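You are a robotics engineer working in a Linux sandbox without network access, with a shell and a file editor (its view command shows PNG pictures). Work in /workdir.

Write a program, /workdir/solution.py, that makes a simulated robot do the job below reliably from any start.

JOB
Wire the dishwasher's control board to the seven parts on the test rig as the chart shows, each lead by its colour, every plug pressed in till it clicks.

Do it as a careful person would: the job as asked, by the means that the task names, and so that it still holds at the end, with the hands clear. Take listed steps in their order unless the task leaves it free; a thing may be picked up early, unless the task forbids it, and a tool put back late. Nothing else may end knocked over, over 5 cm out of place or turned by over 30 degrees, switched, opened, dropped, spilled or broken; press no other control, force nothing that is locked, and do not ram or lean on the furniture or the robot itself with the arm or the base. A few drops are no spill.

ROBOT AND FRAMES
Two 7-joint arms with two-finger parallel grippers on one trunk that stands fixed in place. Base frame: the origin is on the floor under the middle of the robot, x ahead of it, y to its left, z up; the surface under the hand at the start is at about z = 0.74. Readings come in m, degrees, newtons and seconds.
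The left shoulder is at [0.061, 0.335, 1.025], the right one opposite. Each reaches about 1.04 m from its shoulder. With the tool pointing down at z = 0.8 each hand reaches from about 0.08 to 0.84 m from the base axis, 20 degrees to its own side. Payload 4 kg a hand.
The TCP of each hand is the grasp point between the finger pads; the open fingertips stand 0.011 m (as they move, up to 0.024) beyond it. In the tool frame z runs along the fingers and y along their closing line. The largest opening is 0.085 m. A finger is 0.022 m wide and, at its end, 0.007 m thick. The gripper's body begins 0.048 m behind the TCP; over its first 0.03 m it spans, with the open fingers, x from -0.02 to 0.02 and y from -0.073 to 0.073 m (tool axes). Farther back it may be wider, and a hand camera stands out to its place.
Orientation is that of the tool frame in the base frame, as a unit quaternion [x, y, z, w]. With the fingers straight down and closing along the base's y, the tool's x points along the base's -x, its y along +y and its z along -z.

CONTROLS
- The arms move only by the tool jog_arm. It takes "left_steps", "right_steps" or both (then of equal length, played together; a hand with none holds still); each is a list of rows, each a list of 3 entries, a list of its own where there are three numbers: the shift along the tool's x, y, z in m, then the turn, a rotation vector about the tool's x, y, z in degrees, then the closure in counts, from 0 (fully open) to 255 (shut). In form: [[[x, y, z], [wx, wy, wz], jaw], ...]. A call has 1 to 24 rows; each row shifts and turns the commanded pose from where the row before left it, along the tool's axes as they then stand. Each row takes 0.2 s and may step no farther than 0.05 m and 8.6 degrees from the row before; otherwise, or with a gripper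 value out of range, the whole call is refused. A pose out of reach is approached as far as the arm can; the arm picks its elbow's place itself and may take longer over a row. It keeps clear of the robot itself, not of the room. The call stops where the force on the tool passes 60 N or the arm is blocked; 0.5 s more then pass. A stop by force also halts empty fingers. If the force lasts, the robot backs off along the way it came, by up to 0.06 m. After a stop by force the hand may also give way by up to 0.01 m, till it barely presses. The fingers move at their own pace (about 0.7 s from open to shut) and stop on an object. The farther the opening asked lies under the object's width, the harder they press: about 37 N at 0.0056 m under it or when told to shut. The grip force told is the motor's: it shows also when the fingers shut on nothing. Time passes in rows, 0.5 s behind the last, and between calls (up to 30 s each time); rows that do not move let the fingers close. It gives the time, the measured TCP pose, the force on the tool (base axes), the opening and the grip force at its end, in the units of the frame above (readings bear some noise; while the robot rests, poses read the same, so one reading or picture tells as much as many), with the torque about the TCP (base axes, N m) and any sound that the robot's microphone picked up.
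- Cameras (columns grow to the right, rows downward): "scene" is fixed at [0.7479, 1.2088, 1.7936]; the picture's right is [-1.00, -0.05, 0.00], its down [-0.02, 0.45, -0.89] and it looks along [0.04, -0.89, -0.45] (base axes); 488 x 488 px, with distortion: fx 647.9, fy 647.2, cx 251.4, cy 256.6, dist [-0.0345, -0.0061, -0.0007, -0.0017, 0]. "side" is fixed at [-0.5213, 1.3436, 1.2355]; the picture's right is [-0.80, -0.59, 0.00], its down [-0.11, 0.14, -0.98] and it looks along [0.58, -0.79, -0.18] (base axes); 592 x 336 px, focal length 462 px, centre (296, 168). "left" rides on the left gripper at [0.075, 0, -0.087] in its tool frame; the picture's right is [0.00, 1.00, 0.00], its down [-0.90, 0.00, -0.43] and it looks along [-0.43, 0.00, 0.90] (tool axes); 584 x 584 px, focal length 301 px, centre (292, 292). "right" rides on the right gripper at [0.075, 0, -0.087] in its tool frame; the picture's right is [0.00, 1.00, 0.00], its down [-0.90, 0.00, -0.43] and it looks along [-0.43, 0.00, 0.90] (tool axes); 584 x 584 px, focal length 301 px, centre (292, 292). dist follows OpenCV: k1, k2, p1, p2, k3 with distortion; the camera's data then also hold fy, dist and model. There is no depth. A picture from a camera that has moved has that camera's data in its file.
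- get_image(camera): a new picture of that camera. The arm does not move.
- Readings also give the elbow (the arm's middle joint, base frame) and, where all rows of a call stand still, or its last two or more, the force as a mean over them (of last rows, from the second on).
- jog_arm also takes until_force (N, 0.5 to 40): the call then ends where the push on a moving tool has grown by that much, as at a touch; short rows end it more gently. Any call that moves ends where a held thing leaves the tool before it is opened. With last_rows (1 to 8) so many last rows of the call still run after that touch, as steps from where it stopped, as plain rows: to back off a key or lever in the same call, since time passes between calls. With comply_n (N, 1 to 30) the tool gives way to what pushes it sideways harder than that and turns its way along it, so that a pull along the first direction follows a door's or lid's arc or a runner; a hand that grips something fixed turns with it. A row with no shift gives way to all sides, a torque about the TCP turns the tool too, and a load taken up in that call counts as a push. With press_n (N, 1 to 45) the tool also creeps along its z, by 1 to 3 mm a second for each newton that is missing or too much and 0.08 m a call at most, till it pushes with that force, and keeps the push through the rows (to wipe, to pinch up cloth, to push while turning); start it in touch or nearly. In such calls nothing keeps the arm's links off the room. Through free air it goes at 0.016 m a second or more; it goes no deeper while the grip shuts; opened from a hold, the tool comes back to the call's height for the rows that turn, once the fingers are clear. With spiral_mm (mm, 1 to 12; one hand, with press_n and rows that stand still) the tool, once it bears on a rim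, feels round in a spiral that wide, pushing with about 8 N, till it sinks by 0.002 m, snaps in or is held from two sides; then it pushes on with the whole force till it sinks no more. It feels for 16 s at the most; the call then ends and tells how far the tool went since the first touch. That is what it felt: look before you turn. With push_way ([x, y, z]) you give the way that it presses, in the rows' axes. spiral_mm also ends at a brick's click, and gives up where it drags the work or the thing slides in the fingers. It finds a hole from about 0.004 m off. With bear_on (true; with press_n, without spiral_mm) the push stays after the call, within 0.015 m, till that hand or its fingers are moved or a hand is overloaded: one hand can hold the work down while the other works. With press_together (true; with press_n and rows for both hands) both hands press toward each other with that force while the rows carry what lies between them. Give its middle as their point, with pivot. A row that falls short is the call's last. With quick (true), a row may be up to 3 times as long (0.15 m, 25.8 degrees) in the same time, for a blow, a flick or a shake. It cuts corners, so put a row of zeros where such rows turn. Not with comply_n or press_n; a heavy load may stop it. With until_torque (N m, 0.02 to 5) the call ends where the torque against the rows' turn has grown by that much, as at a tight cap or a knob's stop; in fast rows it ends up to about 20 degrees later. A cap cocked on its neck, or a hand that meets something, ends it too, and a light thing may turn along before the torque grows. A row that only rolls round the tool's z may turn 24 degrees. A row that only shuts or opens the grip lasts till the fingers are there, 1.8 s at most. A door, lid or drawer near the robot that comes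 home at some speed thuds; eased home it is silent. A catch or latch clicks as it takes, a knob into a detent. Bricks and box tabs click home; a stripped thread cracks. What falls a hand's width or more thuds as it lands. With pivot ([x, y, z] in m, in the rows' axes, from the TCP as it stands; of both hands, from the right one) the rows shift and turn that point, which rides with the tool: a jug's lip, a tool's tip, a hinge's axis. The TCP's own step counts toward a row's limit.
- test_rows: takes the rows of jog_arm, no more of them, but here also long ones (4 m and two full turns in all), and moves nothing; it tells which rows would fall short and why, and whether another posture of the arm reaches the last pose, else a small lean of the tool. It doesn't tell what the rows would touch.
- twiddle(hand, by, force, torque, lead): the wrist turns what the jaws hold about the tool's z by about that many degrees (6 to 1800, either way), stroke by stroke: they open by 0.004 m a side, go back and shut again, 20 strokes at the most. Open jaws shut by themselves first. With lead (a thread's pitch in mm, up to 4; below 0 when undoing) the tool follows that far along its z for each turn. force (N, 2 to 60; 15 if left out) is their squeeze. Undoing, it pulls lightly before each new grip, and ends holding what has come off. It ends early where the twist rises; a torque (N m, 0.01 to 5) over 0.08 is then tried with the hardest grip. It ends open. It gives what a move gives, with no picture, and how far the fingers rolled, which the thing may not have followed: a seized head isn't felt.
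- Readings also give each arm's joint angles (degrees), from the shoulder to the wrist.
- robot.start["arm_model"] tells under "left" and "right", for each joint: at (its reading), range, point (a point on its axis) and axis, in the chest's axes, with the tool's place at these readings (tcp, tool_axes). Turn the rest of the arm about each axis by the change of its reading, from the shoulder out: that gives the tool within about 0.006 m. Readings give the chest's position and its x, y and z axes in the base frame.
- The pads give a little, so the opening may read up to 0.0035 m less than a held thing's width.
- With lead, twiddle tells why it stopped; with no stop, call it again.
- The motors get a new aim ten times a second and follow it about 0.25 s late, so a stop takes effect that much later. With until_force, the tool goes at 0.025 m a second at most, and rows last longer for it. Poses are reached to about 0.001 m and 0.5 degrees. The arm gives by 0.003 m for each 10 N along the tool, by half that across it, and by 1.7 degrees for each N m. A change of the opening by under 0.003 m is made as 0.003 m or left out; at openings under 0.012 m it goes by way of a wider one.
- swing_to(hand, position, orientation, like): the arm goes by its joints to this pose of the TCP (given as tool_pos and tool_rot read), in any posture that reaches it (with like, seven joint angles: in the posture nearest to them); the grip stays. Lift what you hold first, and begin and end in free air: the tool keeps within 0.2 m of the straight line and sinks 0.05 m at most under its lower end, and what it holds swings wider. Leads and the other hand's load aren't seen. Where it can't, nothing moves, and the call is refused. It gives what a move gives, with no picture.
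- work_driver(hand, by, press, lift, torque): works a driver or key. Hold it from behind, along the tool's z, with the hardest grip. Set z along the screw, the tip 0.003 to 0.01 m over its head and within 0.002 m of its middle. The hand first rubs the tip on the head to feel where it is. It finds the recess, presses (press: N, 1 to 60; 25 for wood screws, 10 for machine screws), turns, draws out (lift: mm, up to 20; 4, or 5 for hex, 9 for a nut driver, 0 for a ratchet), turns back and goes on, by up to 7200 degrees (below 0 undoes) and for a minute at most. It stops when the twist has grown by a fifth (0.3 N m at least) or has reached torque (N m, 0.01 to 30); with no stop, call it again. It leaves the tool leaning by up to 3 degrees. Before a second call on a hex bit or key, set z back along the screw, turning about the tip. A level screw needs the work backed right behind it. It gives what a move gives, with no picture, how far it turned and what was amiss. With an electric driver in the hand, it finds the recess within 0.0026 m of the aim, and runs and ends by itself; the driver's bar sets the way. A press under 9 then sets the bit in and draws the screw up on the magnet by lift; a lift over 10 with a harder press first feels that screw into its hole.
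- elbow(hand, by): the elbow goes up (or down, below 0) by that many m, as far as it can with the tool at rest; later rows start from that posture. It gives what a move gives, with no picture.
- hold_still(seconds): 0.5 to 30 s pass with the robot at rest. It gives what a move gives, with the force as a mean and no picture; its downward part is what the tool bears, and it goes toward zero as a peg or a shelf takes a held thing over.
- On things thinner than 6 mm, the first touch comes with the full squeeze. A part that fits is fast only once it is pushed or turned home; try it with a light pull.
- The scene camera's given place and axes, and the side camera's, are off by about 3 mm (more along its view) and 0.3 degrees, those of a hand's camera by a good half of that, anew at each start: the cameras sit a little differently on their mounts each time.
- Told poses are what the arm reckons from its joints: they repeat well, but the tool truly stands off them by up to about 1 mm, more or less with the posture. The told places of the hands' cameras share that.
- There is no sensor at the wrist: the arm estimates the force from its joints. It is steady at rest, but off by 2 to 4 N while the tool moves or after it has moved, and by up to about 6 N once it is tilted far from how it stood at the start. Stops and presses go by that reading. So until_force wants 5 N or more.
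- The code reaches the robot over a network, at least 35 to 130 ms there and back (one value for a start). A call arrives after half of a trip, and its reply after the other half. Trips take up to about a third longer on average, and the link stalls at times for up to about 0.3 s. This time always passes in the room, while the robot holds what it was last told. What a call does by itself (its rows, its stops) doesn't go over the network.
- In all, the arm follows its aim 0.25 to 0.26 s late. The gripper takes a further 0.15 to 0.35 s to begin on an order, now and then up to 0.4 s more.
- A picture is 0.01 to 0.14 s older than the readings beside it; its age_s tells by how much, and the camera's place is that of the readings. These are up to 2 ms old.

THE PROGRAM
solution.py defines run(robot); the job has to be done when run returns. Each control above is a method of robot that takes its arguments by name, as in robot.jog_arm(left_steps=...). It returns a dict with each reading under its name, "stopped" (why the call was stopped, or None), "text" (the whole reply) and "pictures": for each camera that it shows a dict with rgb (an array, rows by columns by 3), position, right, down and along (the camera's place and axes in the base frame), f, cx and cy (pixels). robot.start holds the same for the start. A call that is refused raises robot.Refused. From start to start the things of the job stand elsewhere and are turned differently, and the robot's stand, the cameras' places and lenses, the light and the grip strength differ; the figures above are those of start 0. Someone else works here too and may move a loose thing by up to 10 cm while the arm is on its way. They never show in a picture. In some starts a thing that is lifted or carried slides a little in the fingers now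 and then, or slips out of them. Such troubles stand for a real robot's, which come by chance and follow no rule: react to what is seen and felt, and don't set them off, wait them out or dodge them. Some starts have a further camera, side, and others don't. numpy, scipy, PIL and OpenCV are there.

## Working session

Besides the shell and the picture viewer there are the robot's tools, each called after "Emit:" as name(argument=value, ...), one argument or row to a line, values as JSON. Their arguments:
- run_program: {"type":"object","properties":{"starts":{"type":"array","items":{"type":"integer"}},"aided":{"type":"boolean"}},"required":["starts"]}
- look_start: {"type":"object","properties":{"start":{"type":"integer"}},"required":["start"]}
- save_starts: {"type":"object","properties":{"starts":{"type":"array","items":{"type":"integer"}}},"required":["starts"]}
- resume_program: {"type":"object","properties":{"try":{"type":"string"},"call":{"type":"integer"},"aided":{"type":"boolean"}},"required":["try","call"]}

Start 0 reads:
time_s: 0.0
left_tool_pos: [0.5003, 0.5102, 1.0538]
left_tool_rot: [0.001, 1.0, 0.0, 0.001]
left_wrist_force: [0.0, 0.0, 0.0]
left_wrist_torque: [0.0, 0.0, 0.0]
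left_finger_gap: 0.0852
left_gripper_force: 0.1
left_joint angles: [9.3, 28.4, 53.1, 77.3, -22.5, 85.1, -137.7]
left_elbow: [0.264, 0.3051, 1.392]
right_tool_pos: [0.5081, -0.5544, 1.0183]
right_tool_rot: [0.002, 1.0, 0.0, -0.001]
right_wrist_force: [0.0, 0.0, 0.0]
right_wrist_torque: [0.0, 0.0, 0.0]
right_finger_gap: 0.0852
right_gripper_force: 0.0
right_joint angles: [-5.1, 30.0, 36.5, 76.2, -17.5, 79.4, -139.0]
right_elbow: [0.2718, -0.356, 1.3871]
chest position: [-0.0, -0.0, 1.0247]
chest axes: [[1.0, -0.0004, 0.0], [0.0004, 1.0, 0.0], [0.0, 0.0, 1.0]]
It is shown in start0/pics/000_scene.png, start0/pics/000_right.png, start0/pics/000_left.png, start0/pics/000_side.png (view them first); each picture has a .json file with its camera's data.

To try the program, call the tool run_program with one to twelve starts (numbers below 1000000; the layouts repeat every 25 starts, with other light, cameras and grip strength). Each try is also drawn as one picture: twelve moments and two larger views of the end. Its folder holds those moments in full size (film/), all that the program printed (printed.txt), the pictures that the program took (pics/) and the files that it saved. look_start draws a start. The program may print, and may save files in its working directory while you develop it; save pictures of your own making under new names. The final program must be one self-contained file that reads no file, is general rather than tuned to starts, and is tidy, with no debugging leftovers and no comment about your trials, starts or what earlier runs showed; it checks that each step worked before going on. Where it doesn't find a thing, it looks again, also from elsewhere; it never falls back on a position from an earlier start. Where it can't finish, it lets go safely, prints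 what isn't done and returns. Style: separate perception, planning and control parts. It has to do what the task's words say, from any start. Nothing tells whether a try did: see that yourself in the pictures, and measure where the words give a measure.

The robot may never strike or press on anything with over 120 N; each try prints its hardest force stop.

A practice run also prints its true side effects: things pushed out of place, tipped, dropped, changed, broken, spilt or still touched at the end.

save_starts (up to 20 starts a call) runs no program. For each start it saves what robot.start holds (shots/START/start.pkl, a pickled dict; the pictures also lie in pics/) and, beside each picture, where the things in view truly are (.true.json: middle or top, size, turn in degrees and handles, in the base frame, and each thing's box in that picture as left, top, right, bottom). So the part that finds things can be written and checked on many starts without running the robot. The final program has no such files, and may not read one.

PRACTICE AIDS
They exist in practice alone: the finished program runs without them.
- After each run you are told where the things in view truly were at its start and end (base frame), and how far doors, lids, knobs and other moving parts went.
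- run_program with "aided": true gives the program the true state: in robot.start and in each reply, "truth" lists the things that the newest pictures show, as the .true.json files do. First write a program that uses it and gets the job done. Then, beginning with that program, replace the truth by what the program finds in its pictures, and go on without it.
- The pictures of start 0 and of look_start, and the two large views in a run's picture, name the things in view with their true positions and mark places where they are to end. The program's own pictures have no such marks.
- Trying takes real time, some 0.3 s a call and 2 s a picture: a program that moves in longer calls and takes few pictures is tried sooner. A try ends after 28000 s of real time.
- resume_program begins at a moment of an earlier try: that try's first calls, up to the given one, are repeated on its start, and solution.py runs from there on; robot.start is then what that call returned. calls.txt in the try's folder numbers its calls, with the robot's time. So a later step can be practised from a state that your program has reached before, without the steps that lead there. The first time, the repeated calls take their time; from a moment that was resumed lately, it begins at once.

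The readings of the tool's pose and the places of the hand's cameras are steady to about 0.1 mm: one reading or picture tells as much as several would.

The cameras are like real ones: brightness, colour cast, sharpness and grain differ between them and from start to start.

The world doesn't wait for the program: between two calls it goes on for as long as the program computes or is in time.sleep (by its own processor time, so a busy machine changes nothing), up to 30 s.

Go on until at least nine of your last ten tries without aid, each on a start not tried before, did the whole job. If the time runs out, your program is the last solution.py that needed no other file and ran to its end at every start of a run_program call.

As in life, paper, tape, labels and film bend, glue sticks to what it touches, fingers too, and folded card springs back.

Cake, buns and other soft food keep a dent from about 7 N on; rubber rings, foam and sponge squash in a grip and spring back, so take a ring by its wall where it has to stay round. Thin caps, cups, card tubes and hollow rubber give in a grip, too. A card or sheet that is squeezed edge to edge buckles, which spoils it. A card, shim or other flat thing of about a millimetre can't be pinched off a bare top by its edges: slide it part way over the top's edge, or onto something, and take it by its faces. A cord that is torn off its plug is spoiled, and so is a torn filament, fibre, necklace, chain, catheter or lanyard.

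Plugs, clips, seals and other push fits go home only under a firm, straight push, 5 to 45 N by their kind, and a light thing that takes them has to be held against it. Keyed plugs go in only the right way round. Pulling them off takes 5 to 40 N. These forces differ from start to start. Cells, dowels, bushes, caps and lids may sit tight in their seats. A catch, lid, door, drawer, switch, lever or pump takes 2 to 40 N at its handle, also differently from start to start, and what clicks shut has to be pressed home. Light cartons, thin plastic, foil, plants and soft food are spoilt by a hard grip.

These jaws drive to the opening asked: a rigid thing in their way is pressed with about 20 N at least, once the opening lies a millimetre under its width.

```bash
cd /workdir; ls -laR . | head -50; cat start0/pics/*.json; nproc; free -g; python3 --version
```

```text
.:
total 16
drwxr-xr-x  4 agent agent 4096 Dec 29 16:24 .
drwxr-xr-x 22 root  root  4096 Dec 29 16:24 ..
drwxr-xr-x  2 agent agent 4096 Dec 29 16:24 pics
drwxr-xr-x  3 agent agent 4096 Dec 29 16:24 start0

./pics:
total 8
drwxr-xr-x 2 agent agent 4096 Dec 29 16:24 .
drwxr-xr-x 4 agent agent 4096 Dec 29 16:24 ..

./start0:
total 12
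drwxr-xr-x 3 agent agent 4096 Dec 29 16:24 .
drwxr-xr-x 4 agent agent 4096 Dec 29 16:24 ..
drwxr-xr-x 2 agent agent 4096 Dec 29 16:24 pics

./start0/pics:
total 1484
drwxr-xr-x 2 agent agent   4096 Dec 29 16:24 .
drwxr-xr-x 3 agent agent   4096 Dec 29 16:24 ..
-rw-r--r-- 1 agent agent    194 Jan  1  1970 000_left.json
-rw-r--r-- 1 agent agent 394714 Jan  1  1970 000_left.png
-rw-r--r-- 1 agent agent    197 Jan  1  1970 000_right.json
-rw-r--r-- 1 agent agent 390655 Jan  1  1970 000_right.png
-rw-r--r-- 1 agent agent    279 Jan  1  1970 000_scene.json
-rw-r--r-- 1 agent agent 358338 Jan  1  1970 000_scene.png
-rw-r--r-- 1 agent agent    199 Jan  1  1970 000_side.json
-rw-r--r-- 1 agent agent 341707 Jan  1  1970 000_side.png
{"position": [0.4252, 0.5099, 1.1402], "right": [0.001, 1.0, 0.0011], "down": [0.9018, -0.0014, 0.4323], "along": [0.4323, 0.0005, -0.9018], "f": 301.3, "cx": 292.0, "cy": 292.0, "age_s": 0.031}{"position": [0.4332, -0.5543, 1.1058], "right": [0.0025, 1.0, 0.0009], "down": [0.9025, -0.0026, 0.4306], "along": [0.4306, -0.0003, -0.9025], "f": 301.3, "cx": 292.0, "cy": 292.0, "age_s": 0.034}{"position": [0.7479, 1.2088, 1.7936], "right": [-0.9989, -0.0462, 0.0], "down": [-0.021, 0.4543, -0.8906], "along": [0.0411, -0.8896, -0.4548], "f": 647.9, "cx": 251.4, "cy": 256.6, "fy": 647.2, "dist": [-0.0345, -0.0061, -0.0007, -0.0017, 0], "model": "radial", "age_s": 0.052}{"position": [-0.5213, 1.3436, 1.2355], "right": [-0.8041, -0.5945, 0.0], "down": [-0.1069, 0.1445, -0.9837], "along": [0.5848, -0.791, -0.1798], "f": 461.6, "cx": 296.0, "cy": 168.0, "age_s": 0.097}2
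               total        used        free      shared  buff/cache   available
Mem:               3           0           3           0           0           3
Swap:              0           0           0
Python 3.13.15
```

View /workdir/start0/pics/000_scene.png

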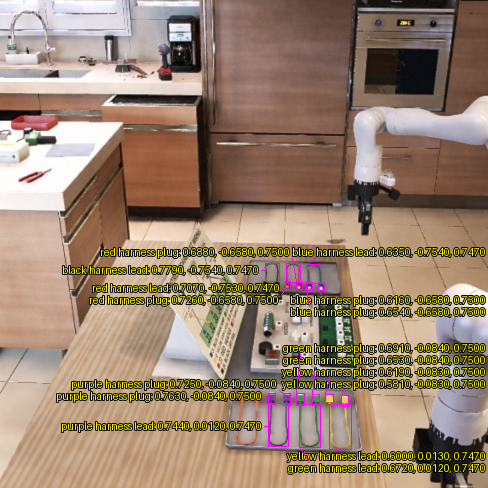

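View /workdir/start0/pics/000_right.png

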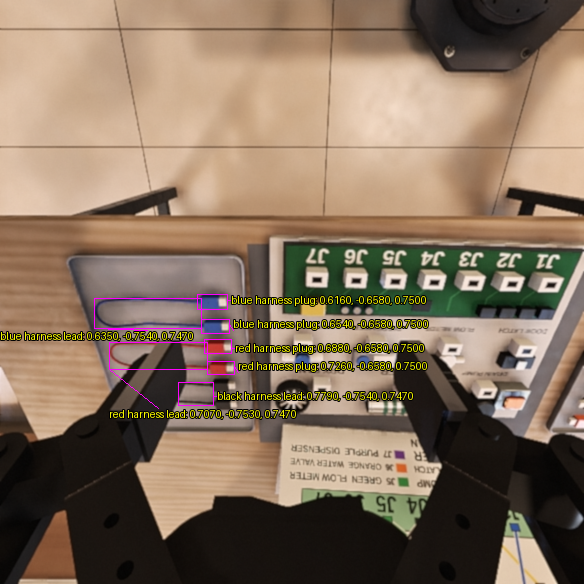

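View /workdir/start0/pics/000_left.png

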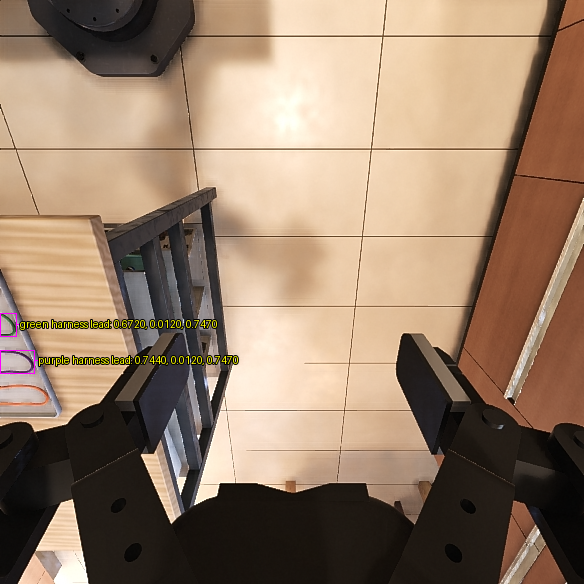

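View /workdir/start0/pics/000_side.png

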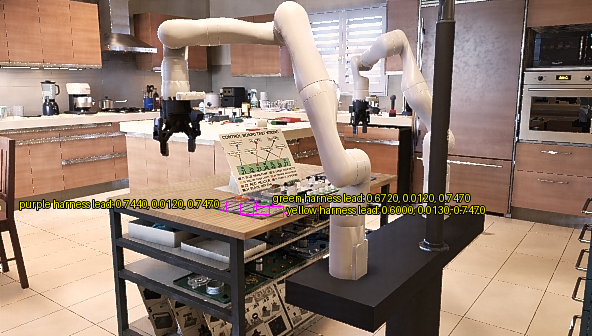

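Emit:
save_starts(
  starts=[0,1,2,3,4,5,6,7,8,9,10,11,12,13,14,15,16,17,18,19],
)

```text
shots/0: start.pkl, pics/000_scene.true.json, pics/000_right.true.json, pics/000_left.true.json, pics/000_side.true.json
shots/1: start.pkl, pics/000_scene.true.json, pics/000_right.true.json, pics/000_left.true.json, pics/000_side.true.json
shots/2: start.pkl, pics/000_scene.true.json, pics/000_right.true.json, pics/000_left.true.json, pics/000_side.true.json
shots/3: start.pkl, pics/000_scene.true.json, pics/000_right.true.json, pics/000_left.true.json, pics/000_side.true.json
shots/4: start.pkl, pics/000_scene.true.json, pics/000_right.true.json, pics/000_left.true.json, pics/000_side.true.json
shots/5: start.pkl, pics/000_scene.true.json, pics/000_right.true.json, pics/000_left.true.json, pics/000_side.true.json
shots/6: start.pkl, pics/000_scene.true.json, pics/000_right.true.json, pics/000_left.true.json, pics/000_side.true.json
shots/7: start.pkl, pics/000_scene.true.json, pics/000_right.true.json, pics/000_left.true.json, pics/000_side.true.json
shots/8: start.pkl, pics/000_scene.true.json, pics/000_right.true.json, pics/000_left.true.json, pics/000_side.true.json
shots/9: start.pkl, pics/000_scene.true.json, pics/000_right.true.json, pics/000_left.true.json, pics/000_side.true.json
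shots/10: start.pkl, pics/000_scene.true.json, pics/000_right.true.json, pics/000_left.true.json, pics/000_side.true.json
shots/11: start.pkl, pics/000_scene.true.json, pics/000_right.true.json, pics/000_left.true.json, pics/000_side.true.json
shots/12: start.pkl, pics/000_scene.true.json, pics/000_right.true.json, pics/000_left.true.json, pics/000_side.true.json
shots/13: start.pkl, pics/000_scene.true.json, pics/000_right.true.json, pics/000_left.true.json, pics/000_side.true.json
shots/14: start.pkl, pics/000_scene.true.json, pics/000_right.true.json, pics/000_left.true.json, pics/000_side.true.json
shots/15: start.pkl, pics/000_scene.true.json, pics/000_right.true.json, pics/000_left.true.json, pics/000_side.true.json
shots/16: start.pkl, pics/000_scene.true.json, pics/000_right.true.json, pics/000_left.true.json, pics/000_side.true.json
shots/17: start.pkl, pics/000_scene.true.json, pics/000_right.true.json, pics/000_left.true.json, pics/000_side.true.json
shots/18: start.pkl, pics/000_scene.true.json, pics/000_right.true.json, pics/000_left.true.json, pics/000_side.true.json
shots/19: start.pkl, pics/000_scene.true.json, pics/000_right.true.json, pics/000_left.true.json, pics/000_side.true.json
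```

Emit:
save_starts(
  starts=[20,21,22,23,24,25,26],
)

```text
shots/20: start.pkl, pics/000_scene.true.json, pics/000_right.true.json, pics/000_left.true.json, pics/000_side.true.json
shots/21: start.pkl, pics/000_scene.true.json, pics/000_right.true.json, pics/000_left.true.json, pics/000_side.true.json
shots/22: start.pkl, pics/000_scene.true.json, pics/000_right.true.json, pics/000_left.true.json, pics/000_side.true.json
shots/23: start.pkl, pics/000_scene.true.json, pics/000_right.true.json, pics/000_left.true.json, pics/000_side.true.json
shots/24: start.pkl, pics/000_scene.true.json, pics/000_right.true.json, pics/000_left.true.json, pics/000_side.true.json
shots/25: start.pkl, pics/000_scene.true.json, pics/000_right.true.json, pics/000_left.true.json, pics/000_side.true.json
shots/26: start.pkl, pics/000_scene.true.json, pics/000_right.true.json, pics/000_left.true.json, pics/000_side.true.json
```

```bash
cd /workdir; ls shots/0 shots/0/pics; cat shots/0/pics/000_scene.true.json; echo; cat shots/0/pics/000_right.true.json; python3 -c "
import pickle
d=pickle.load(open('shots/0/start.pkl','rb'))
for k,v in d.items():
    if k!='pictures': print(k, v)
print({k:{a:(b if a!='rgb' else b.shape) for a,b in v.items()} for k,v in d['pictures'].items()})
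"; pip list 2>/dev/null; fc-list | head -30
```

```text
shots/0:
pics
start.pkl

shots/0/pics:
000_left.json
000_left.png
000_left.true.json
000_right.json
000_right.png
000_right.true.json
000_scene.json
000_scene.png
000_scene.true.json
000_side.json
000_side.png
000_side.true.json
{"time_s": 0.0, "things": [{"name": "yellow harness lead", "centre": [0.6, 0.013, 0.747], "corners": [[0.581, -0.063, 0.75], [0.619, -0.063, 0.75], [0.615, 0.075, 0.746], [0.586, 0.075, 0.746]], "top_z": 0.75, "box": [329, 404, 351, 449]}, {"name": "yellow harness plug", "centre": [0.581, -0.083, 0.75], "size": [0.012, 0.017, 0.033], "yaw": -99.0, "tilt": 90, "foot_top_z": [0.744, 0.756], "box": [341, 395, 348, 406]}, {"name": "yellow harness plug", "centre": [0.619, -0.083, 0.75], "size": [0.012, 0.017, 0.033], "yaw": -88.0, "tilt": 90, "foot_top_z": [0.744, 0.756], "box": [325, 394, 333, 405]}, {"name": "blue harness lead", "centre": [0.635, -0.754, 0.747], "corners": [[0.625, -0.817, 0.746], [0.65, -0.817, 0.746], [0.654, -0.678, 0.75], [0.616, -0.678, 0.75]], "top_z": 0.75, "box": [307, 264, 321, 283]}, {"name": "blue harness plug", "centre": [0.616, -0.658, 0.75], "size": [0.012, 0.017, 0.033], "yaw": -90.0, "tilt": 90, "foot_top_z": [0.744, 0.756], "box": [318, 283, 324, 290]}, {"name": "blue harness plug", "centre": [0.654, -0.658, 0.75], "size": [0.012, 0.017, 0.033], "yaw": -92.0, "tilt": 90, "foot_top_z": [0.744, 0.756], "box": [306, 282, 312, 290]}, {"name": "green harness lead", "centre": [0.672, 0.012, 0.747], "corners": [[0.653, -0.063, 0.75], [0.691, -0.063, 0.75], [0.686, 0.074, 0.746], [0.655, 0.071, 0.746]], "top_z": 0.75, "box": [299, 404, 320, 447]}, {"name": "green harness plug", "centre": [0.653, -0.084, 0.75], "size": [0.012, 0.017, 0.033], "yaw": -93.0, "tilt": 90, "foot_top_z":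 [0.744, 0.756], "box": [312, 394, 319, 405]}, {"name": "green harness plug", "centre": [0.691, -0.084, 0.75], "size": [0.012, 0.017, 0.033], "yaw": -96.0, "tilt": 90, "foot_top_z": [0.744, 0.756], "box": [296, 393, 304, 405]}, {"name": "red harness lead", "centre": [0.707, -0.753, 0.747], "corners": [[0.69, -0.812, 0.746], [0.716, -0.816, 0.746], [0.726, -0.678, 0.75], [0.688, -0.678, 0.75]], "top_z": 0.75, "box": [286, 263, 300, 282]}, {"name": "red harness plug", "centre": [0.688, -0.658, 0.75], "size": [0.012, 0.017, 0.033], "yaw": -88.0, "tilt": 90, "foot_top_z": [0.744, 0.756], "box": [296, 282, 302, 289]}, {"name": "red harness plug", "centre": [0.726, -0.658, 0.75], "size": [0.012, 0.017, 0.033], "yaw": -87.0, "tilt": 90, "foot_top_z": [0.744, 0.756], "box": [285, 281, 290, 289]}, {"name": "purple harness lead", "centre": [0.744, 0.012, 0.747], "corners": [[0.725, -0.063, 0.75], [0.763, -0.063, 0.75], [0.759, 0.075, 0.746], [0.73, 0.075, 0.746]], "top_z": 0.75, "box": [268, 403, 288, 446]}, {"name": "purple harness plug", "centre": [0.725, -0.084, 0.75], "size": [0.012, 0.017, 0.033], "yaw": -99.0, "tilt": 90, "foot_top_z": [0.744, 0.756], "box": [283, 393, 290, 405]}, {"name": "purple harness plug", "centre": [0.763, -0.084, 0.75], "size": [0.012, 0.017, 0.033], "yaw": -88.0, "tilt": 90, "foot_top_z": [0.744, 0.756], "box": [268, 393, 275, 404]}, {"name": "black harness lead", "centre": [0.779, -0.754, 0.747], "corners": [[0.765, -0.815, 0.746], [0.792, -0.815, 0.746], [0.798, -0.678, 0.75], [0.76, -0.678, 0.75]], "top_z": 0.75, "box": [265, 263, 279, 281]}]}
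{"time_s": 0.0, "things": [{"name": "yellow harness lead", "centre": [0.6, 0.013, 0.747], "corners": [[0.581, -0.063, 0.75], [0.619, -0.063, 0.75], [0.615, 0.075, 0.746], [0.586, 0.075, 0.746]], "top_z": 0.75}, {"name": "yellow harness plug", "centre": [0.581, -0.083, 0.75], "size": [0.012, 0.017, 0.033], "yaw": -99.0, "tilt": 90, "foot_top_z": [0.744, 0.756]}, {"name": "yellow harness plug", "centre": [0.619, -0.083, 0.75], "size": [0.012, 0.017, 0.033], "yaw": -88.0, "tilt": 90, "foot_top_z": [0.744, 0.756]}, {"name": "blue harness lead", "centre": [0.635, -0.754, 0.747], "corners": [[0.625, -0.817, 0.746], [0.65, -0.817, 0.746], [0.654, -0.678, 0.75], [0.616, -0.678, 0.75]], "top_z": 0.75, "box": [94, 298, 201, 328]}, {"name": "blue harness plug", "centre": [0.616, -0.658, 0.75], "size": [0.012, 0.017, 0.033], "yaw": -90.0, "tilt": 90, "foot_top_z": [0.744, 0.756], "box": [197, 294, 227, 309]}, {"name": "blue harness plug", "centre": [0.654, -0.658, 0.75], "size": [0.012, 0.017, 0.033], "yaw": -92.0, "tilt": 90, "foot_top_z": [0.744, 0.756], "box": [201, 319, 229, 333]}, {"name": "green harness lead", "centre": [0.672, 0.012, 0.747], "corners": [[0.653, -0.063, 0.75], [0.691, -0.063, 0.75], [0.686, 0.074, 0.746], [0.655, 0.071, 0.746]], "top_z": 0.75}, {"name": "green harness plug", "centre": [0.653, -0.084, 0.75], "size": [0.012, 0.017, 0.033], "yaw": -93.0, "tilt": 90, "foot_top_z": [0.744, 0.756]}, {"name": "green harness plug", "centre": [0.691, -0.084, 0.75], "size": [0.012, 0.017, 0.033], "yaw": -96.0, "tilt": 90, "foot_top_z": [0.744, 0.756]}, {"name": "red harness lead", "centre": [0.707, -0.753, 0.747], "corners": [[0.69, -0.812, 0.746], [0.716, -0.816, 0.746], [0.726, -0.678, 0.75], [0.688, -0.678, 0.75]], "top_z": 0.75, "box": [109, 342, 207, 369]}, {"name":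 "red harness plug", "centre": [0.688, -0.658, 0.75], "size": [0.012, 0.017, 0.033], "yaw": -88.0, "tilt": 90, "foot_top_z": [0.744, 0.756], "box": [204, 339, 231, 353]}, {"name": "red harness plug", "centre": [0.726, -0.658, 0.75], "size": [0.012, 0.017, 0.033], "yaw": -87.0, "tilt": 90, "foot_top_z": [0.744, 0.756], "box": [207, 361, 234, 374]}, {"name": "purple harness lead", "centre": [0.744, 0.012, 0.747], "corners": [[0.725, -0.063, 0.75], [0.763, -0.063, 0.75], [0.759, 0.075, 0.746], [0.73, 0.075, 0.746]], "top_z": 0.75}, {"name": "purple harness plug", "centre": [0.725, -0.084, 0.75], "size": [0.012, 0.017, 0.033], "yaw": -99.0, "tilt": 90, "foot_top_z": [0.744, 0.756]}, {"name": "purple harness plug", "centre": [0.763, -0.084, 0.75], "size": [0.012, 0.017, 0.033], "yaw": -88.0, "tilt": 90, "foot_top_z": [0.744, 0.756]}, {"name": "black harness lead", "centre": [0.779, -0.754, 0.747], "corners": [[0.765, -0.815, 0.746], [0.792, -0.815, 0.746], [0.798, -0.678, 0.75], [0.76, -0.678, 0.75]], "top_z": 0.75, "box": [178, 382, 213, 405]}]}stopped None
text time_s: 0.0
left_tool_pos: [0.5003, 0.5102, 1.0538]
left_tool_rot: [0.001, 1.0, 0.0, 0.001]
left_wrist_force: [0.0, 0.0, 0.0]
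left_wrist_torque: [0.0, 0.0, 0.0]
left_finger_gap: 0.0852
left_gripper_force: 0.1
left_joint angles: [9.3, 28.4, 53.1, 77.3, -22.5, 85.1, -137.7]
left_elbow: [0.264, 0.3051, 1.392]
right_tool_pos: [0.5081, -0.5544, 1.0183]
right_tool_rot: [0.002, 1.0, 0.0, -0.001]
right_wrist_force: [0.0, 0.0, 0.0]
right_wrist_torque: [0.0, 0.0, 0.0]
right_finger_gap: 0.0852
right_gripper_force: 0.0
right_joint angles: [-5.1, 30.0, 36.5, 76.2, -17.5, 79.4, -139.0]
right_elbow: [0.2718, -0.356, 1.3871]
chest position: [-0.0, -0.0, 1.0247]
chest axes: [[1.0, -0.0004, 0.0], [0.0004, 1.0, 0.0], [0.0, 0.0, 1.0]]
time_s 0.0
left_tool_pos [0.5003, 0.5102, 1.0538]
left_tool_rot [0.001, 1.0, 0.0, 0.001]
left_wrist_force [0.0, 0.0, 0.0]
left_wrist_torque [0.0, 0.0, 0.0]
left_finger_gap 0.0852
left_gripper_force 0.1
left_joint angles [9.3, 28.4, 53.1, 77.3, -22.5, 85.1, -137.7]
left_elbow [0.264, 0.3051, 1.392]
right_tool_pos [0.5081, -0.5544, 1.0183]
right_tool_rot [0.002, 1.0, 0.0, -0.001]
right_wrist_force [0.0, 0.0, 0.0]
right_wrist_torque [0.0, 0.0, 0.0]
right_finger_gap 0.0852
right_gripper_force 0.0
right_joint angles [-5.1, 30.0, 36.5, 76.2, -17.5, 79.4, -139.0]
right_elbow [0.2718, -0.356, 1.3871]
chest position [-0.0, -0.0, 1.0247]
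chest axes [[1.0, -0.0004, 0.0], [0.0004, 1.0, 0.0], [0.0, 0.0, 1.0]]
arm_model {'left': {'at': [9.3, 28.44, 53.09, 77.25, -22.53, 85.09, -137.74], 'range': [[-175.0, 175.0], [-126.0, 126.0], [-175.0, 175.0], [2.0, 145.0], [-175.0, 175.0], [-117.0, 117.0], [-175.0, 175.0]], 'point': [[0.06, 0.33, -0.1284], [0.0609, 0.3353, 0.0], [0.1608, 0.3254, 0.185], [0.2634, 0.3047, 0.3676], [0.4211, 0.4397, 0.3474], [0.4994, 0.5105, 0.3384], [0.4997, 0.5103, 0.171]], 'axis': [[0.0, 0.0, -1.0], [0.1615, 0.9869, 0.0], [0.47, -0.0769, 0.8793], [-0.5968, 0.7063, 0.3808], [0.738, 0.6694, -0.0849], [-0.6719, 0.7406, -0.0012], [0.0012, -0.0005, -1.0]], 'slides': [False, False, False, False, False, False, False], 'tcp': [0.4999, 0.5103, 0.0289], 'tool_axes': [[-1.0, 0.0007, -0.0012], [0.0007, 1.0, -0.0005], [0.0012, -0.0005, -1.0]]}, 'right': {'at': [-5.13, 29.97, 36.53, 76.25, -17.53, 79.41, -138.98], 'range': [[-175.0, 175.0], [-126.0, 126.0], [-175.0, 175.0], [2.0, 145.0], [-175.0, 175.0], [-117.0, 117.0], [-175.0, 175.0]], 'point': [[0.06, -0.33, -0.1284], [0.0595, -0.3354, 0.0], [0.1636, -0.3511, 0.1822], [0.272, -0.3557, 0.3626], [0.43, -0.4857, 0.3224], [0.5085, -0.5541, 0.3029], [0.5085, -0.5541, 0.1354]], 'axis': [[0.0, 0.0, 1.0], [0.0894, 0.996, 0.0], [-0.4976, 0.0447, -0.8663], [0.5854, 0.7542, -0.2974], [-0.74, 0.6469, 0.184], [0.658, 0.7531, -0.0013], [0.001, 0.0008, 1.0]], 'slides': [False, False, False, False, False, False, False], 'tcp': [0.5083, -0.5542, -0.0066], 'tool_axes': [[-1.0, 0.0023, 0.001], [0.0023, 1.0, -0.0008], [-0.001, -0.0008, -1.0]]}}
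{'scene': {'position': array([0.7479, 1.2088, 1.7936]), 'right': array([-0.9989, -0.0462,  0.    ]), 'down': array([-0.021 ,  0.4543, -0.8906]), 'along': array([ 0.0411, -0.8896, -0.4548]), 'f': 647.9, 'cx': 251.4, 'cy': 256.6, 'fy': 647.2, 'dist': array([-0.0345, -0.0061, -0.0007, -0.0017,  0.    ]), 'model': 'radial', 'age_s': 0.052, 'rgb': (488, 488, 3)}, 'right': {'position': array([ 0.4332, -0.5543,  1.1058]), 'right': array([2.5e-03, 1.0e+00, 9.0e-04]), 'down': array([ 0.9025, -0.0026,  0.4306]), 'along': array([ 4.306e-01, -3.000e-04, -9.025e-01]), 'f': 301.3, 'cx': 292.0, 'cy': 292.0, 'age_s': 0.034, 'rgb': (584, 584, 3)}, 'left': {'position': array([0.4252, 0.5099, 1.1402]), 'right': array([0.001 , 1.    , 0.0011]), 'down': array([ 0.9018, -0.0014,  0.4323]), 'along': array([ 4.323e-01,  5.000e-04, -9.018e-01]), 'f': 301.3, 'cx': 292.0, 'cy': 292.0, 'age_s': 0.031, 'rgb': (584, 584, 3)}, 'side': {'position': array([-0.5213,  1.3436,  1.2355]), 'right': array([-0.8041, -0.5945,  0.    ]), 'down': array([-0.1069,  0.1445, -0.9837]), 'along': array([ 0.5848, -0.791 , -0.1798]), 'f': 461.6, 'cx': 296.0, 'cy': 168.0, 'age_s': 0.097, 'rgb': (336, 592, 3)}}bash: fc-list: command not found
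```

View /workdir/v/sc_a.png

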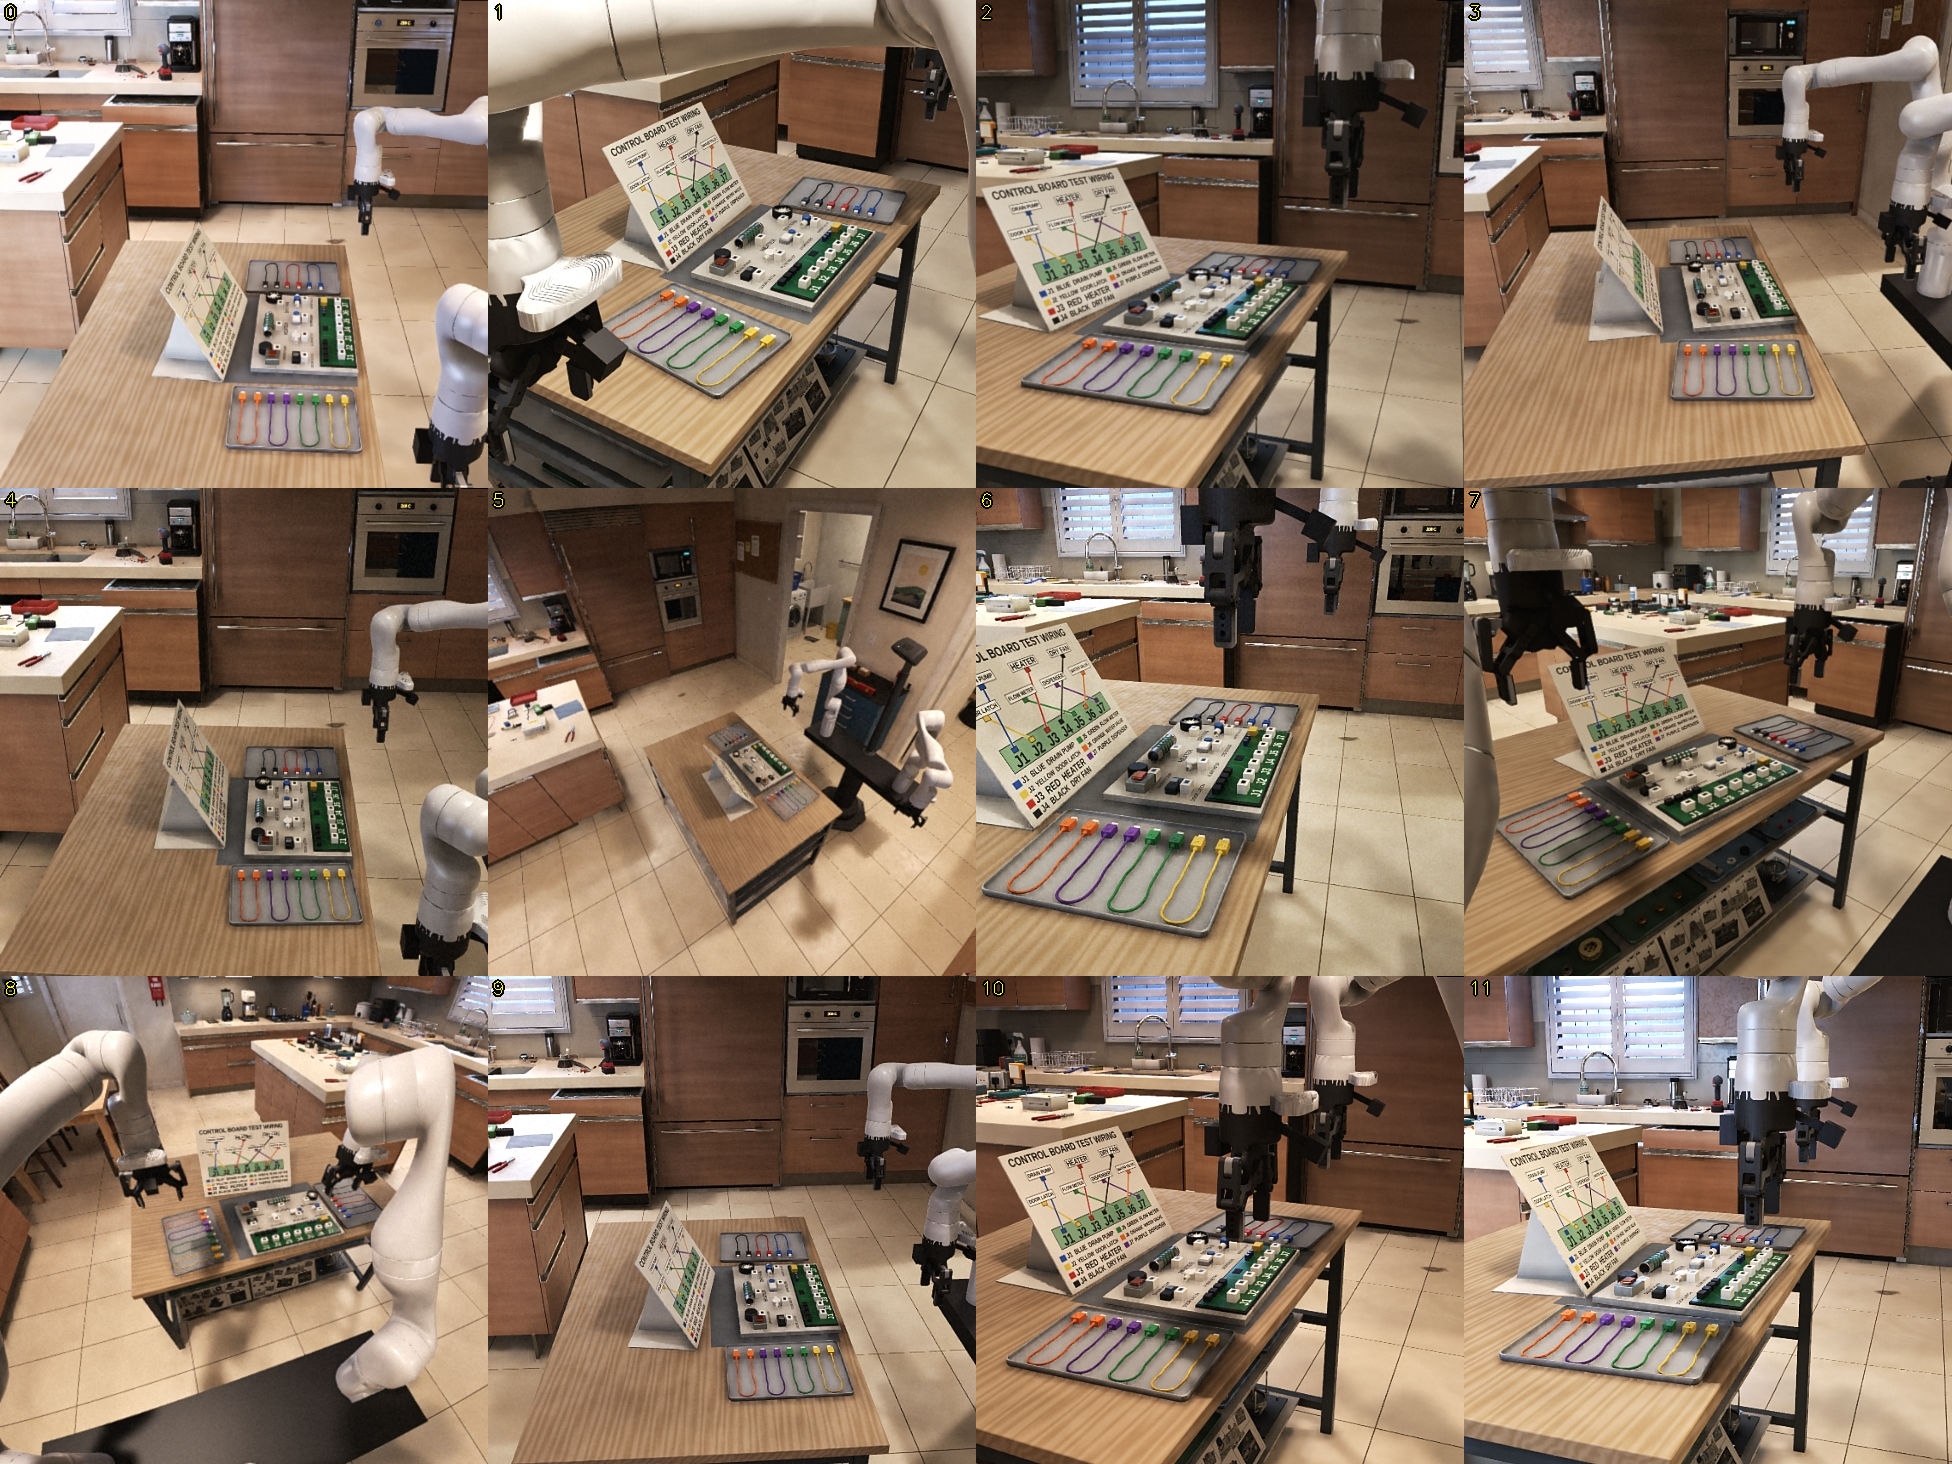

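```bash
cd /workdir; python3 -c "
from tools import *
save('r_a',tile([lab(st(i)['pictures']['right']['rgb'][150:],i) for i in range(0,12)],3))
import glob
for i in range(27):
    T=[]
    for c in ['scene','left','right','side']:
        for t in json.load(open(f'shots/{i}/pics/000_{c}.true.json'))['things']:
            t.pop('box',None)
            if t not in T: T.append(t)
    print(i,len(T),sorted(set(t['name'].replace(' harness plug','').replace(' harness lead','') for t in T)))
    print('   ',[(t['name'][:3],t['centre'][0],t['centre'][1],t['centre'][2],int(t['yaw'])) for t in T if 'plug' in t['name']][::2])
"
```

```text
0 16 ['black', 'blue', 'green', 'purple', 'red', 'yellow']
    [('yel', 0.581, -0.083, 0.75, -99), ('blu', 0.616, -0.658, 0.75, -90), ('gre', 0.653, -0.084, 0.75, -93), ('red', 0.688, -0.658, 0.75, -88), ('pur', 0.725, -0.084, 0.75, -99)]
1 16 ['black', 'blue', 'green', 'purple', 'red', 'yellow']
    [('yel', 0.575, -0.056, 0.75, -106), ('blu', 0.613, -0.69, 0.75, -82), ('gre', 0.647, -0.066, 0.75, -101), ('red', 0.685, -0.681, 0.75, -81), ('pur', 0.718, -0.076, 0.75, -106)]
2 16 ['black', 'blue', 'green', 'purple', 'red', 'yellow']
    [('yel', 0.574, -0.105, 0.75, -97), ('blu', 0.615, -0.652, 0.75, -89), ('gre', 0.646, -0.104, 0.75, -91), ('red', 0.687, -0.651, 0.75, -87), ('pur', 0.718, -0.102, 0.75, -97)]
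3 16 ['black', 'blue', 'green', 'purple', 'red', 'yellow']
    [('yel', 0.579, -0.071, 0.75, -105), ('blu', 0.616, -0.658, 0.75, -90), ('gre', 0.651, -0.079, 0.75, -99), ('red', 0.688, -0.658, 0.75, -88), ('pur', 0.722, -0.087, 0.75, -105)]
4 16 ['black', 'blue', 'green', 'purple', 'red', 'yellow']
    [('yel', 0.576, -0.118, 0.75, -94), ('blu', 0.613, -0.643, 0.75, -88), ('gre', 0.648, -0.113, 0.75, -89), ('red', 0.685, -0.641, 0.75, -87), ('pur', 0.719, -0.108, 0.75, -94)]
5 16 ['black', 'blue', 'green', 'orange', 'purple', 'red', 'yellow']
    [('yel', 0.581, -0.096, 0.75, -96), ('blu', 0.616, -0.662, 0.75, -86), ('gre', 0.653, -0.093, 0.75, -90), ('pur', 0.725, -0.09, 0.75, -96), ('ora', 0.797, -0.087, 0.75, -96)]
6 16 ['black', 'blue', 'green', 'purple', 'red', 'yellow']
    [('yel', 0.578, -0.113, 0.75, -98), ('blu', 0.616, -0.658, 0.75, -90), ('gre', 0.65, -0.113, 0.75, -93), ('red', 0.688, -0.658, 0.75, -88), ('pur', 0.722, -0.112, 0.75, -98)]
7 16 ['black', 'blue', 'green', 'purple', 'red', 'yellow']
    [('yel', 0.58, -0.103, 0.75, -98), ('blu', 0.618, -0.675, 0.75, -97), ('gre', 0.652, -0.103, 0.75, -92), ('red', 0.689, -0.684, 0.75, -96), ('pur', 0.724, -0.103, 0.75, -98)]
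8 16 ['black', 'blue', 'green', 'purple', 'red', 'yellow']
    [('yel', 0.579, -0.082, 0.75, -95), ('blu', 0.616, -0.658, 0.75, -90), ('gre', 0.651, -0.078, 0.75, -89), ('red', 0.688, -0.658, 0.75, -88), ('pur', 0.723, -0.074, 0.75, -95)]
9 16 ['black', 'blue', 'green', 'purple', 'red', 'yellow']
    [('yel', 0.58, -0.103, 0.75, -98), ('blu', 0.614, -0.666, 0.75, -91), ('gre', 0.652, -0.103, 0.75, -92), ('red', 0.686, -0.668, 0.75, -90), ('pur', 0.724, -0.103, 0.75, -98)]
10 16 ['black', 'blue', 'green', 'purple', 'red', 'yellow']
    [('yel', 0.575, -0.095, 0.75, -96), ('blu', 0.619, -0.639, 0.75, -94), ('gre', 0.646, -0.091, 0.75, -90), ('red', 0.69, -0.644, 0.75, -92), ('pur', 0.718, -0.088, 0.75, -96)]
11 16 ['black', 'blue', 'green', 'purple', 'red', 'yellow']
    [('yel', 0.574, -0.103, 0.75, -95), ('blu', 0.618, -0.674, 0.75, -90), ('gre', 0.646, -0.099, 0.75, -90), ('red', 0.69, -0.674, 0.75, -88), ('pur', 0.718, -0.095, 0.75, -95)]
12 16 ['black', 'blue', 'green', 'purple', 'red', 'yellow']
    [('yel', 0.577, -0.102, 0.75, -100), ('blu', 0.618, -0.646, 0.75, -91), ('gre', 0.649, -0.104, 0.75, -94), ('red', 0.69, -0.648, 0.75, -90), ('pur', 0.721, -0.106, 0.75, -100)]
13 16 ['black', 'blue', 'green', 'purple', 'red', 'yellow']
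    [('yel', 0.58, -0.043, 0.75, -107), ('blu', 0.612, -0.68, 0.75, -84), ('gre', 0.651, -0.054, 0.75, -102), ('red', 0.684, -0.673, 0.75, -82), ('pur', 0.722, -0.065, 0.75, -107)]
14 16 ['black', 'blue', 'green', 'purple', 'red', 'yellow']
    [('yel', 0.58, -0.103, 0.75, -98), ('blu', 0.617, -0.665, 0.75, -86), ('gre', 0.652, -0.103, 0.75, -92), ('red', 0.689, -0.66, 0.75, -84), ('pur', 0.724, -0.103, 0.75, -98)]
15 16 ['black', 'blue', 'green', 'purple', 'red', 'yellow']
    [('yel', 0.574, -0.094, 0.75, -97), ('blu', 0.613, -0.678, 0.75, -88), ('gre', 0.646, -0.092, 0.75, -91), ('red', 0.685, -0.676, 0.75, -86), ('pur', 0.718, -0.09, 0.75, -97)]
16 16 ['black', 'blue', 'green', 'purple', 'red', 'yellow']
    [('yel', 0.58, -0.103, 0.75, -98), ('blu', 0.615, -0.682, 0.75, -92), ('gre', 0.652, -0.103, 0.75, -92), ('red', 0.687, -0.685, 0.75, -91), ('pur', 0.762, -0.103, 0.75, -89)]
17 16 ['black', 'blue', 'green', 'purple', 'red', 'yellow']
    [('yel', 0.574, -0.106, 0.75, -94), ('blu', 0.616, -0.658, 0.75, -90), ('gre', 0.646, -0.101, 0.75, -89), ('red', 0.688, -0.658, 0.75, -88), ('pur', 0.718, -0.096, 0.75, -94)]
18 16 ['black', 'blue', 'green', 'purple', 'red', 'yellow']
    [('yel', 0.581, -0.078, 0.75, -105), ('blu', 0.616, -0.697, 0.75, -90), ('gre', 0.653, -0.086, 0.75, -100), ('red', 0.688, -0.698, 0.75, -89), ('pur', 0.724, -0.095, 0.75, -105)]
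19 16 ['black', 'blue', 'green', 'purple', 'red', 'yellow']
    [('yel', 0.582, -0.103, 0.75, -93), ('blu', 0.617, -0.693, 0.75, -91), ('gre', 0.654, -0.096, 0.75, -88), ('red', 0.689, -0.694, 0.75, -89), ('pur', 0.725, -0.09, 0.75, -93)]
20 16 ['black', 'blue', 'green', 'purple', 'red', 'yellow']
    [('yel', 0.576, -0.087, 0.75, -101), ('blu', 0.618, -0.657, 0.75, -86), ('gre', 0.647, -0.09, 0.75, -96), ('red', 0.69, -0.653, 0.75, -85), ('pur', 0.719, -0.094, 0.75, -101)]
21 16 ['black', 'blue', 'green', 'purple', 'red', 'yellow']
    [('yel', 0.574, -0.095, 0.75, -94), ('blu', 0.616, -0.658, 0.75, -90), ('gre', 0.646, -0.089, 0.75, -89), ('red', 0.688, -0.658, 0.75, -88), ('pur', 0.718, -0.084, 0.75, -94)]
22 16 ['black', 'blue', 'green', 'purple', 'red', 'yellow']
    [('yel', 0.58, -0.103, 0.75, -98), ('blu', 0.613, -0.684, 0.75, -92), ('gre', 0.652, -0.103, 0.75, -92), ('red', 0.685, -0.688, 0.75, -91), ('pur', 0.724, -0.103, 0.75, -98)]
23 16 ['black', 'blue', 'green', 'orange', 'purple', 'red', 'yellow']
    [('yel', 0.577, -0.092, 0.75, -95), ('blu', 0.616, -0.658, 0.75, -90), ('gre', 0.649, -0.088, 0.75, -90), ('pur', 0.721, -0.084, 0.75, -95), ('bla', 0.798, -0.658, 0.75, -95)]
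24 16 ['black', 'blue', 'green', 'purple', 'red', 'yellow']
    [('yel', 0.576, -0.164, 0.75, -98), ('blu', 0.613, -0.729, 0.75, -90), ('gre', 0.648, -0.164, 0.75, -92), ('red', 0.685, -0.729, 0.75, -88), ('pur', 0.72, -0.163, 0.75, -98)]
25 16 ['black', 'blue', 'green', 'purple', 'red', 'yellow']
    [('yel', 0.581, -0.083, 0.75, -99), ('blu', 0.616, -0.657, 0.75, -90), ('gre', 0.653, -0.083, 0.75, -93), ('red', 0.688, -0.657, 0.75, -88), ('pur', 0.725, -0.084, 0.75, -99)]
26 16 ['black', 'blue', 'green', 'purple', 'red', 'yellow']
    [('yel', 0.575, -0.056, 0.75, -106), ('blu', 0.613, -0.69, 0.75, -82), ('gre', 0.647, -0.066, 0.75, -101), ('red', 0.685, -0.681, 0.75, -81), ('pur', 0.718, -0.076, 0.75, -106)]
```

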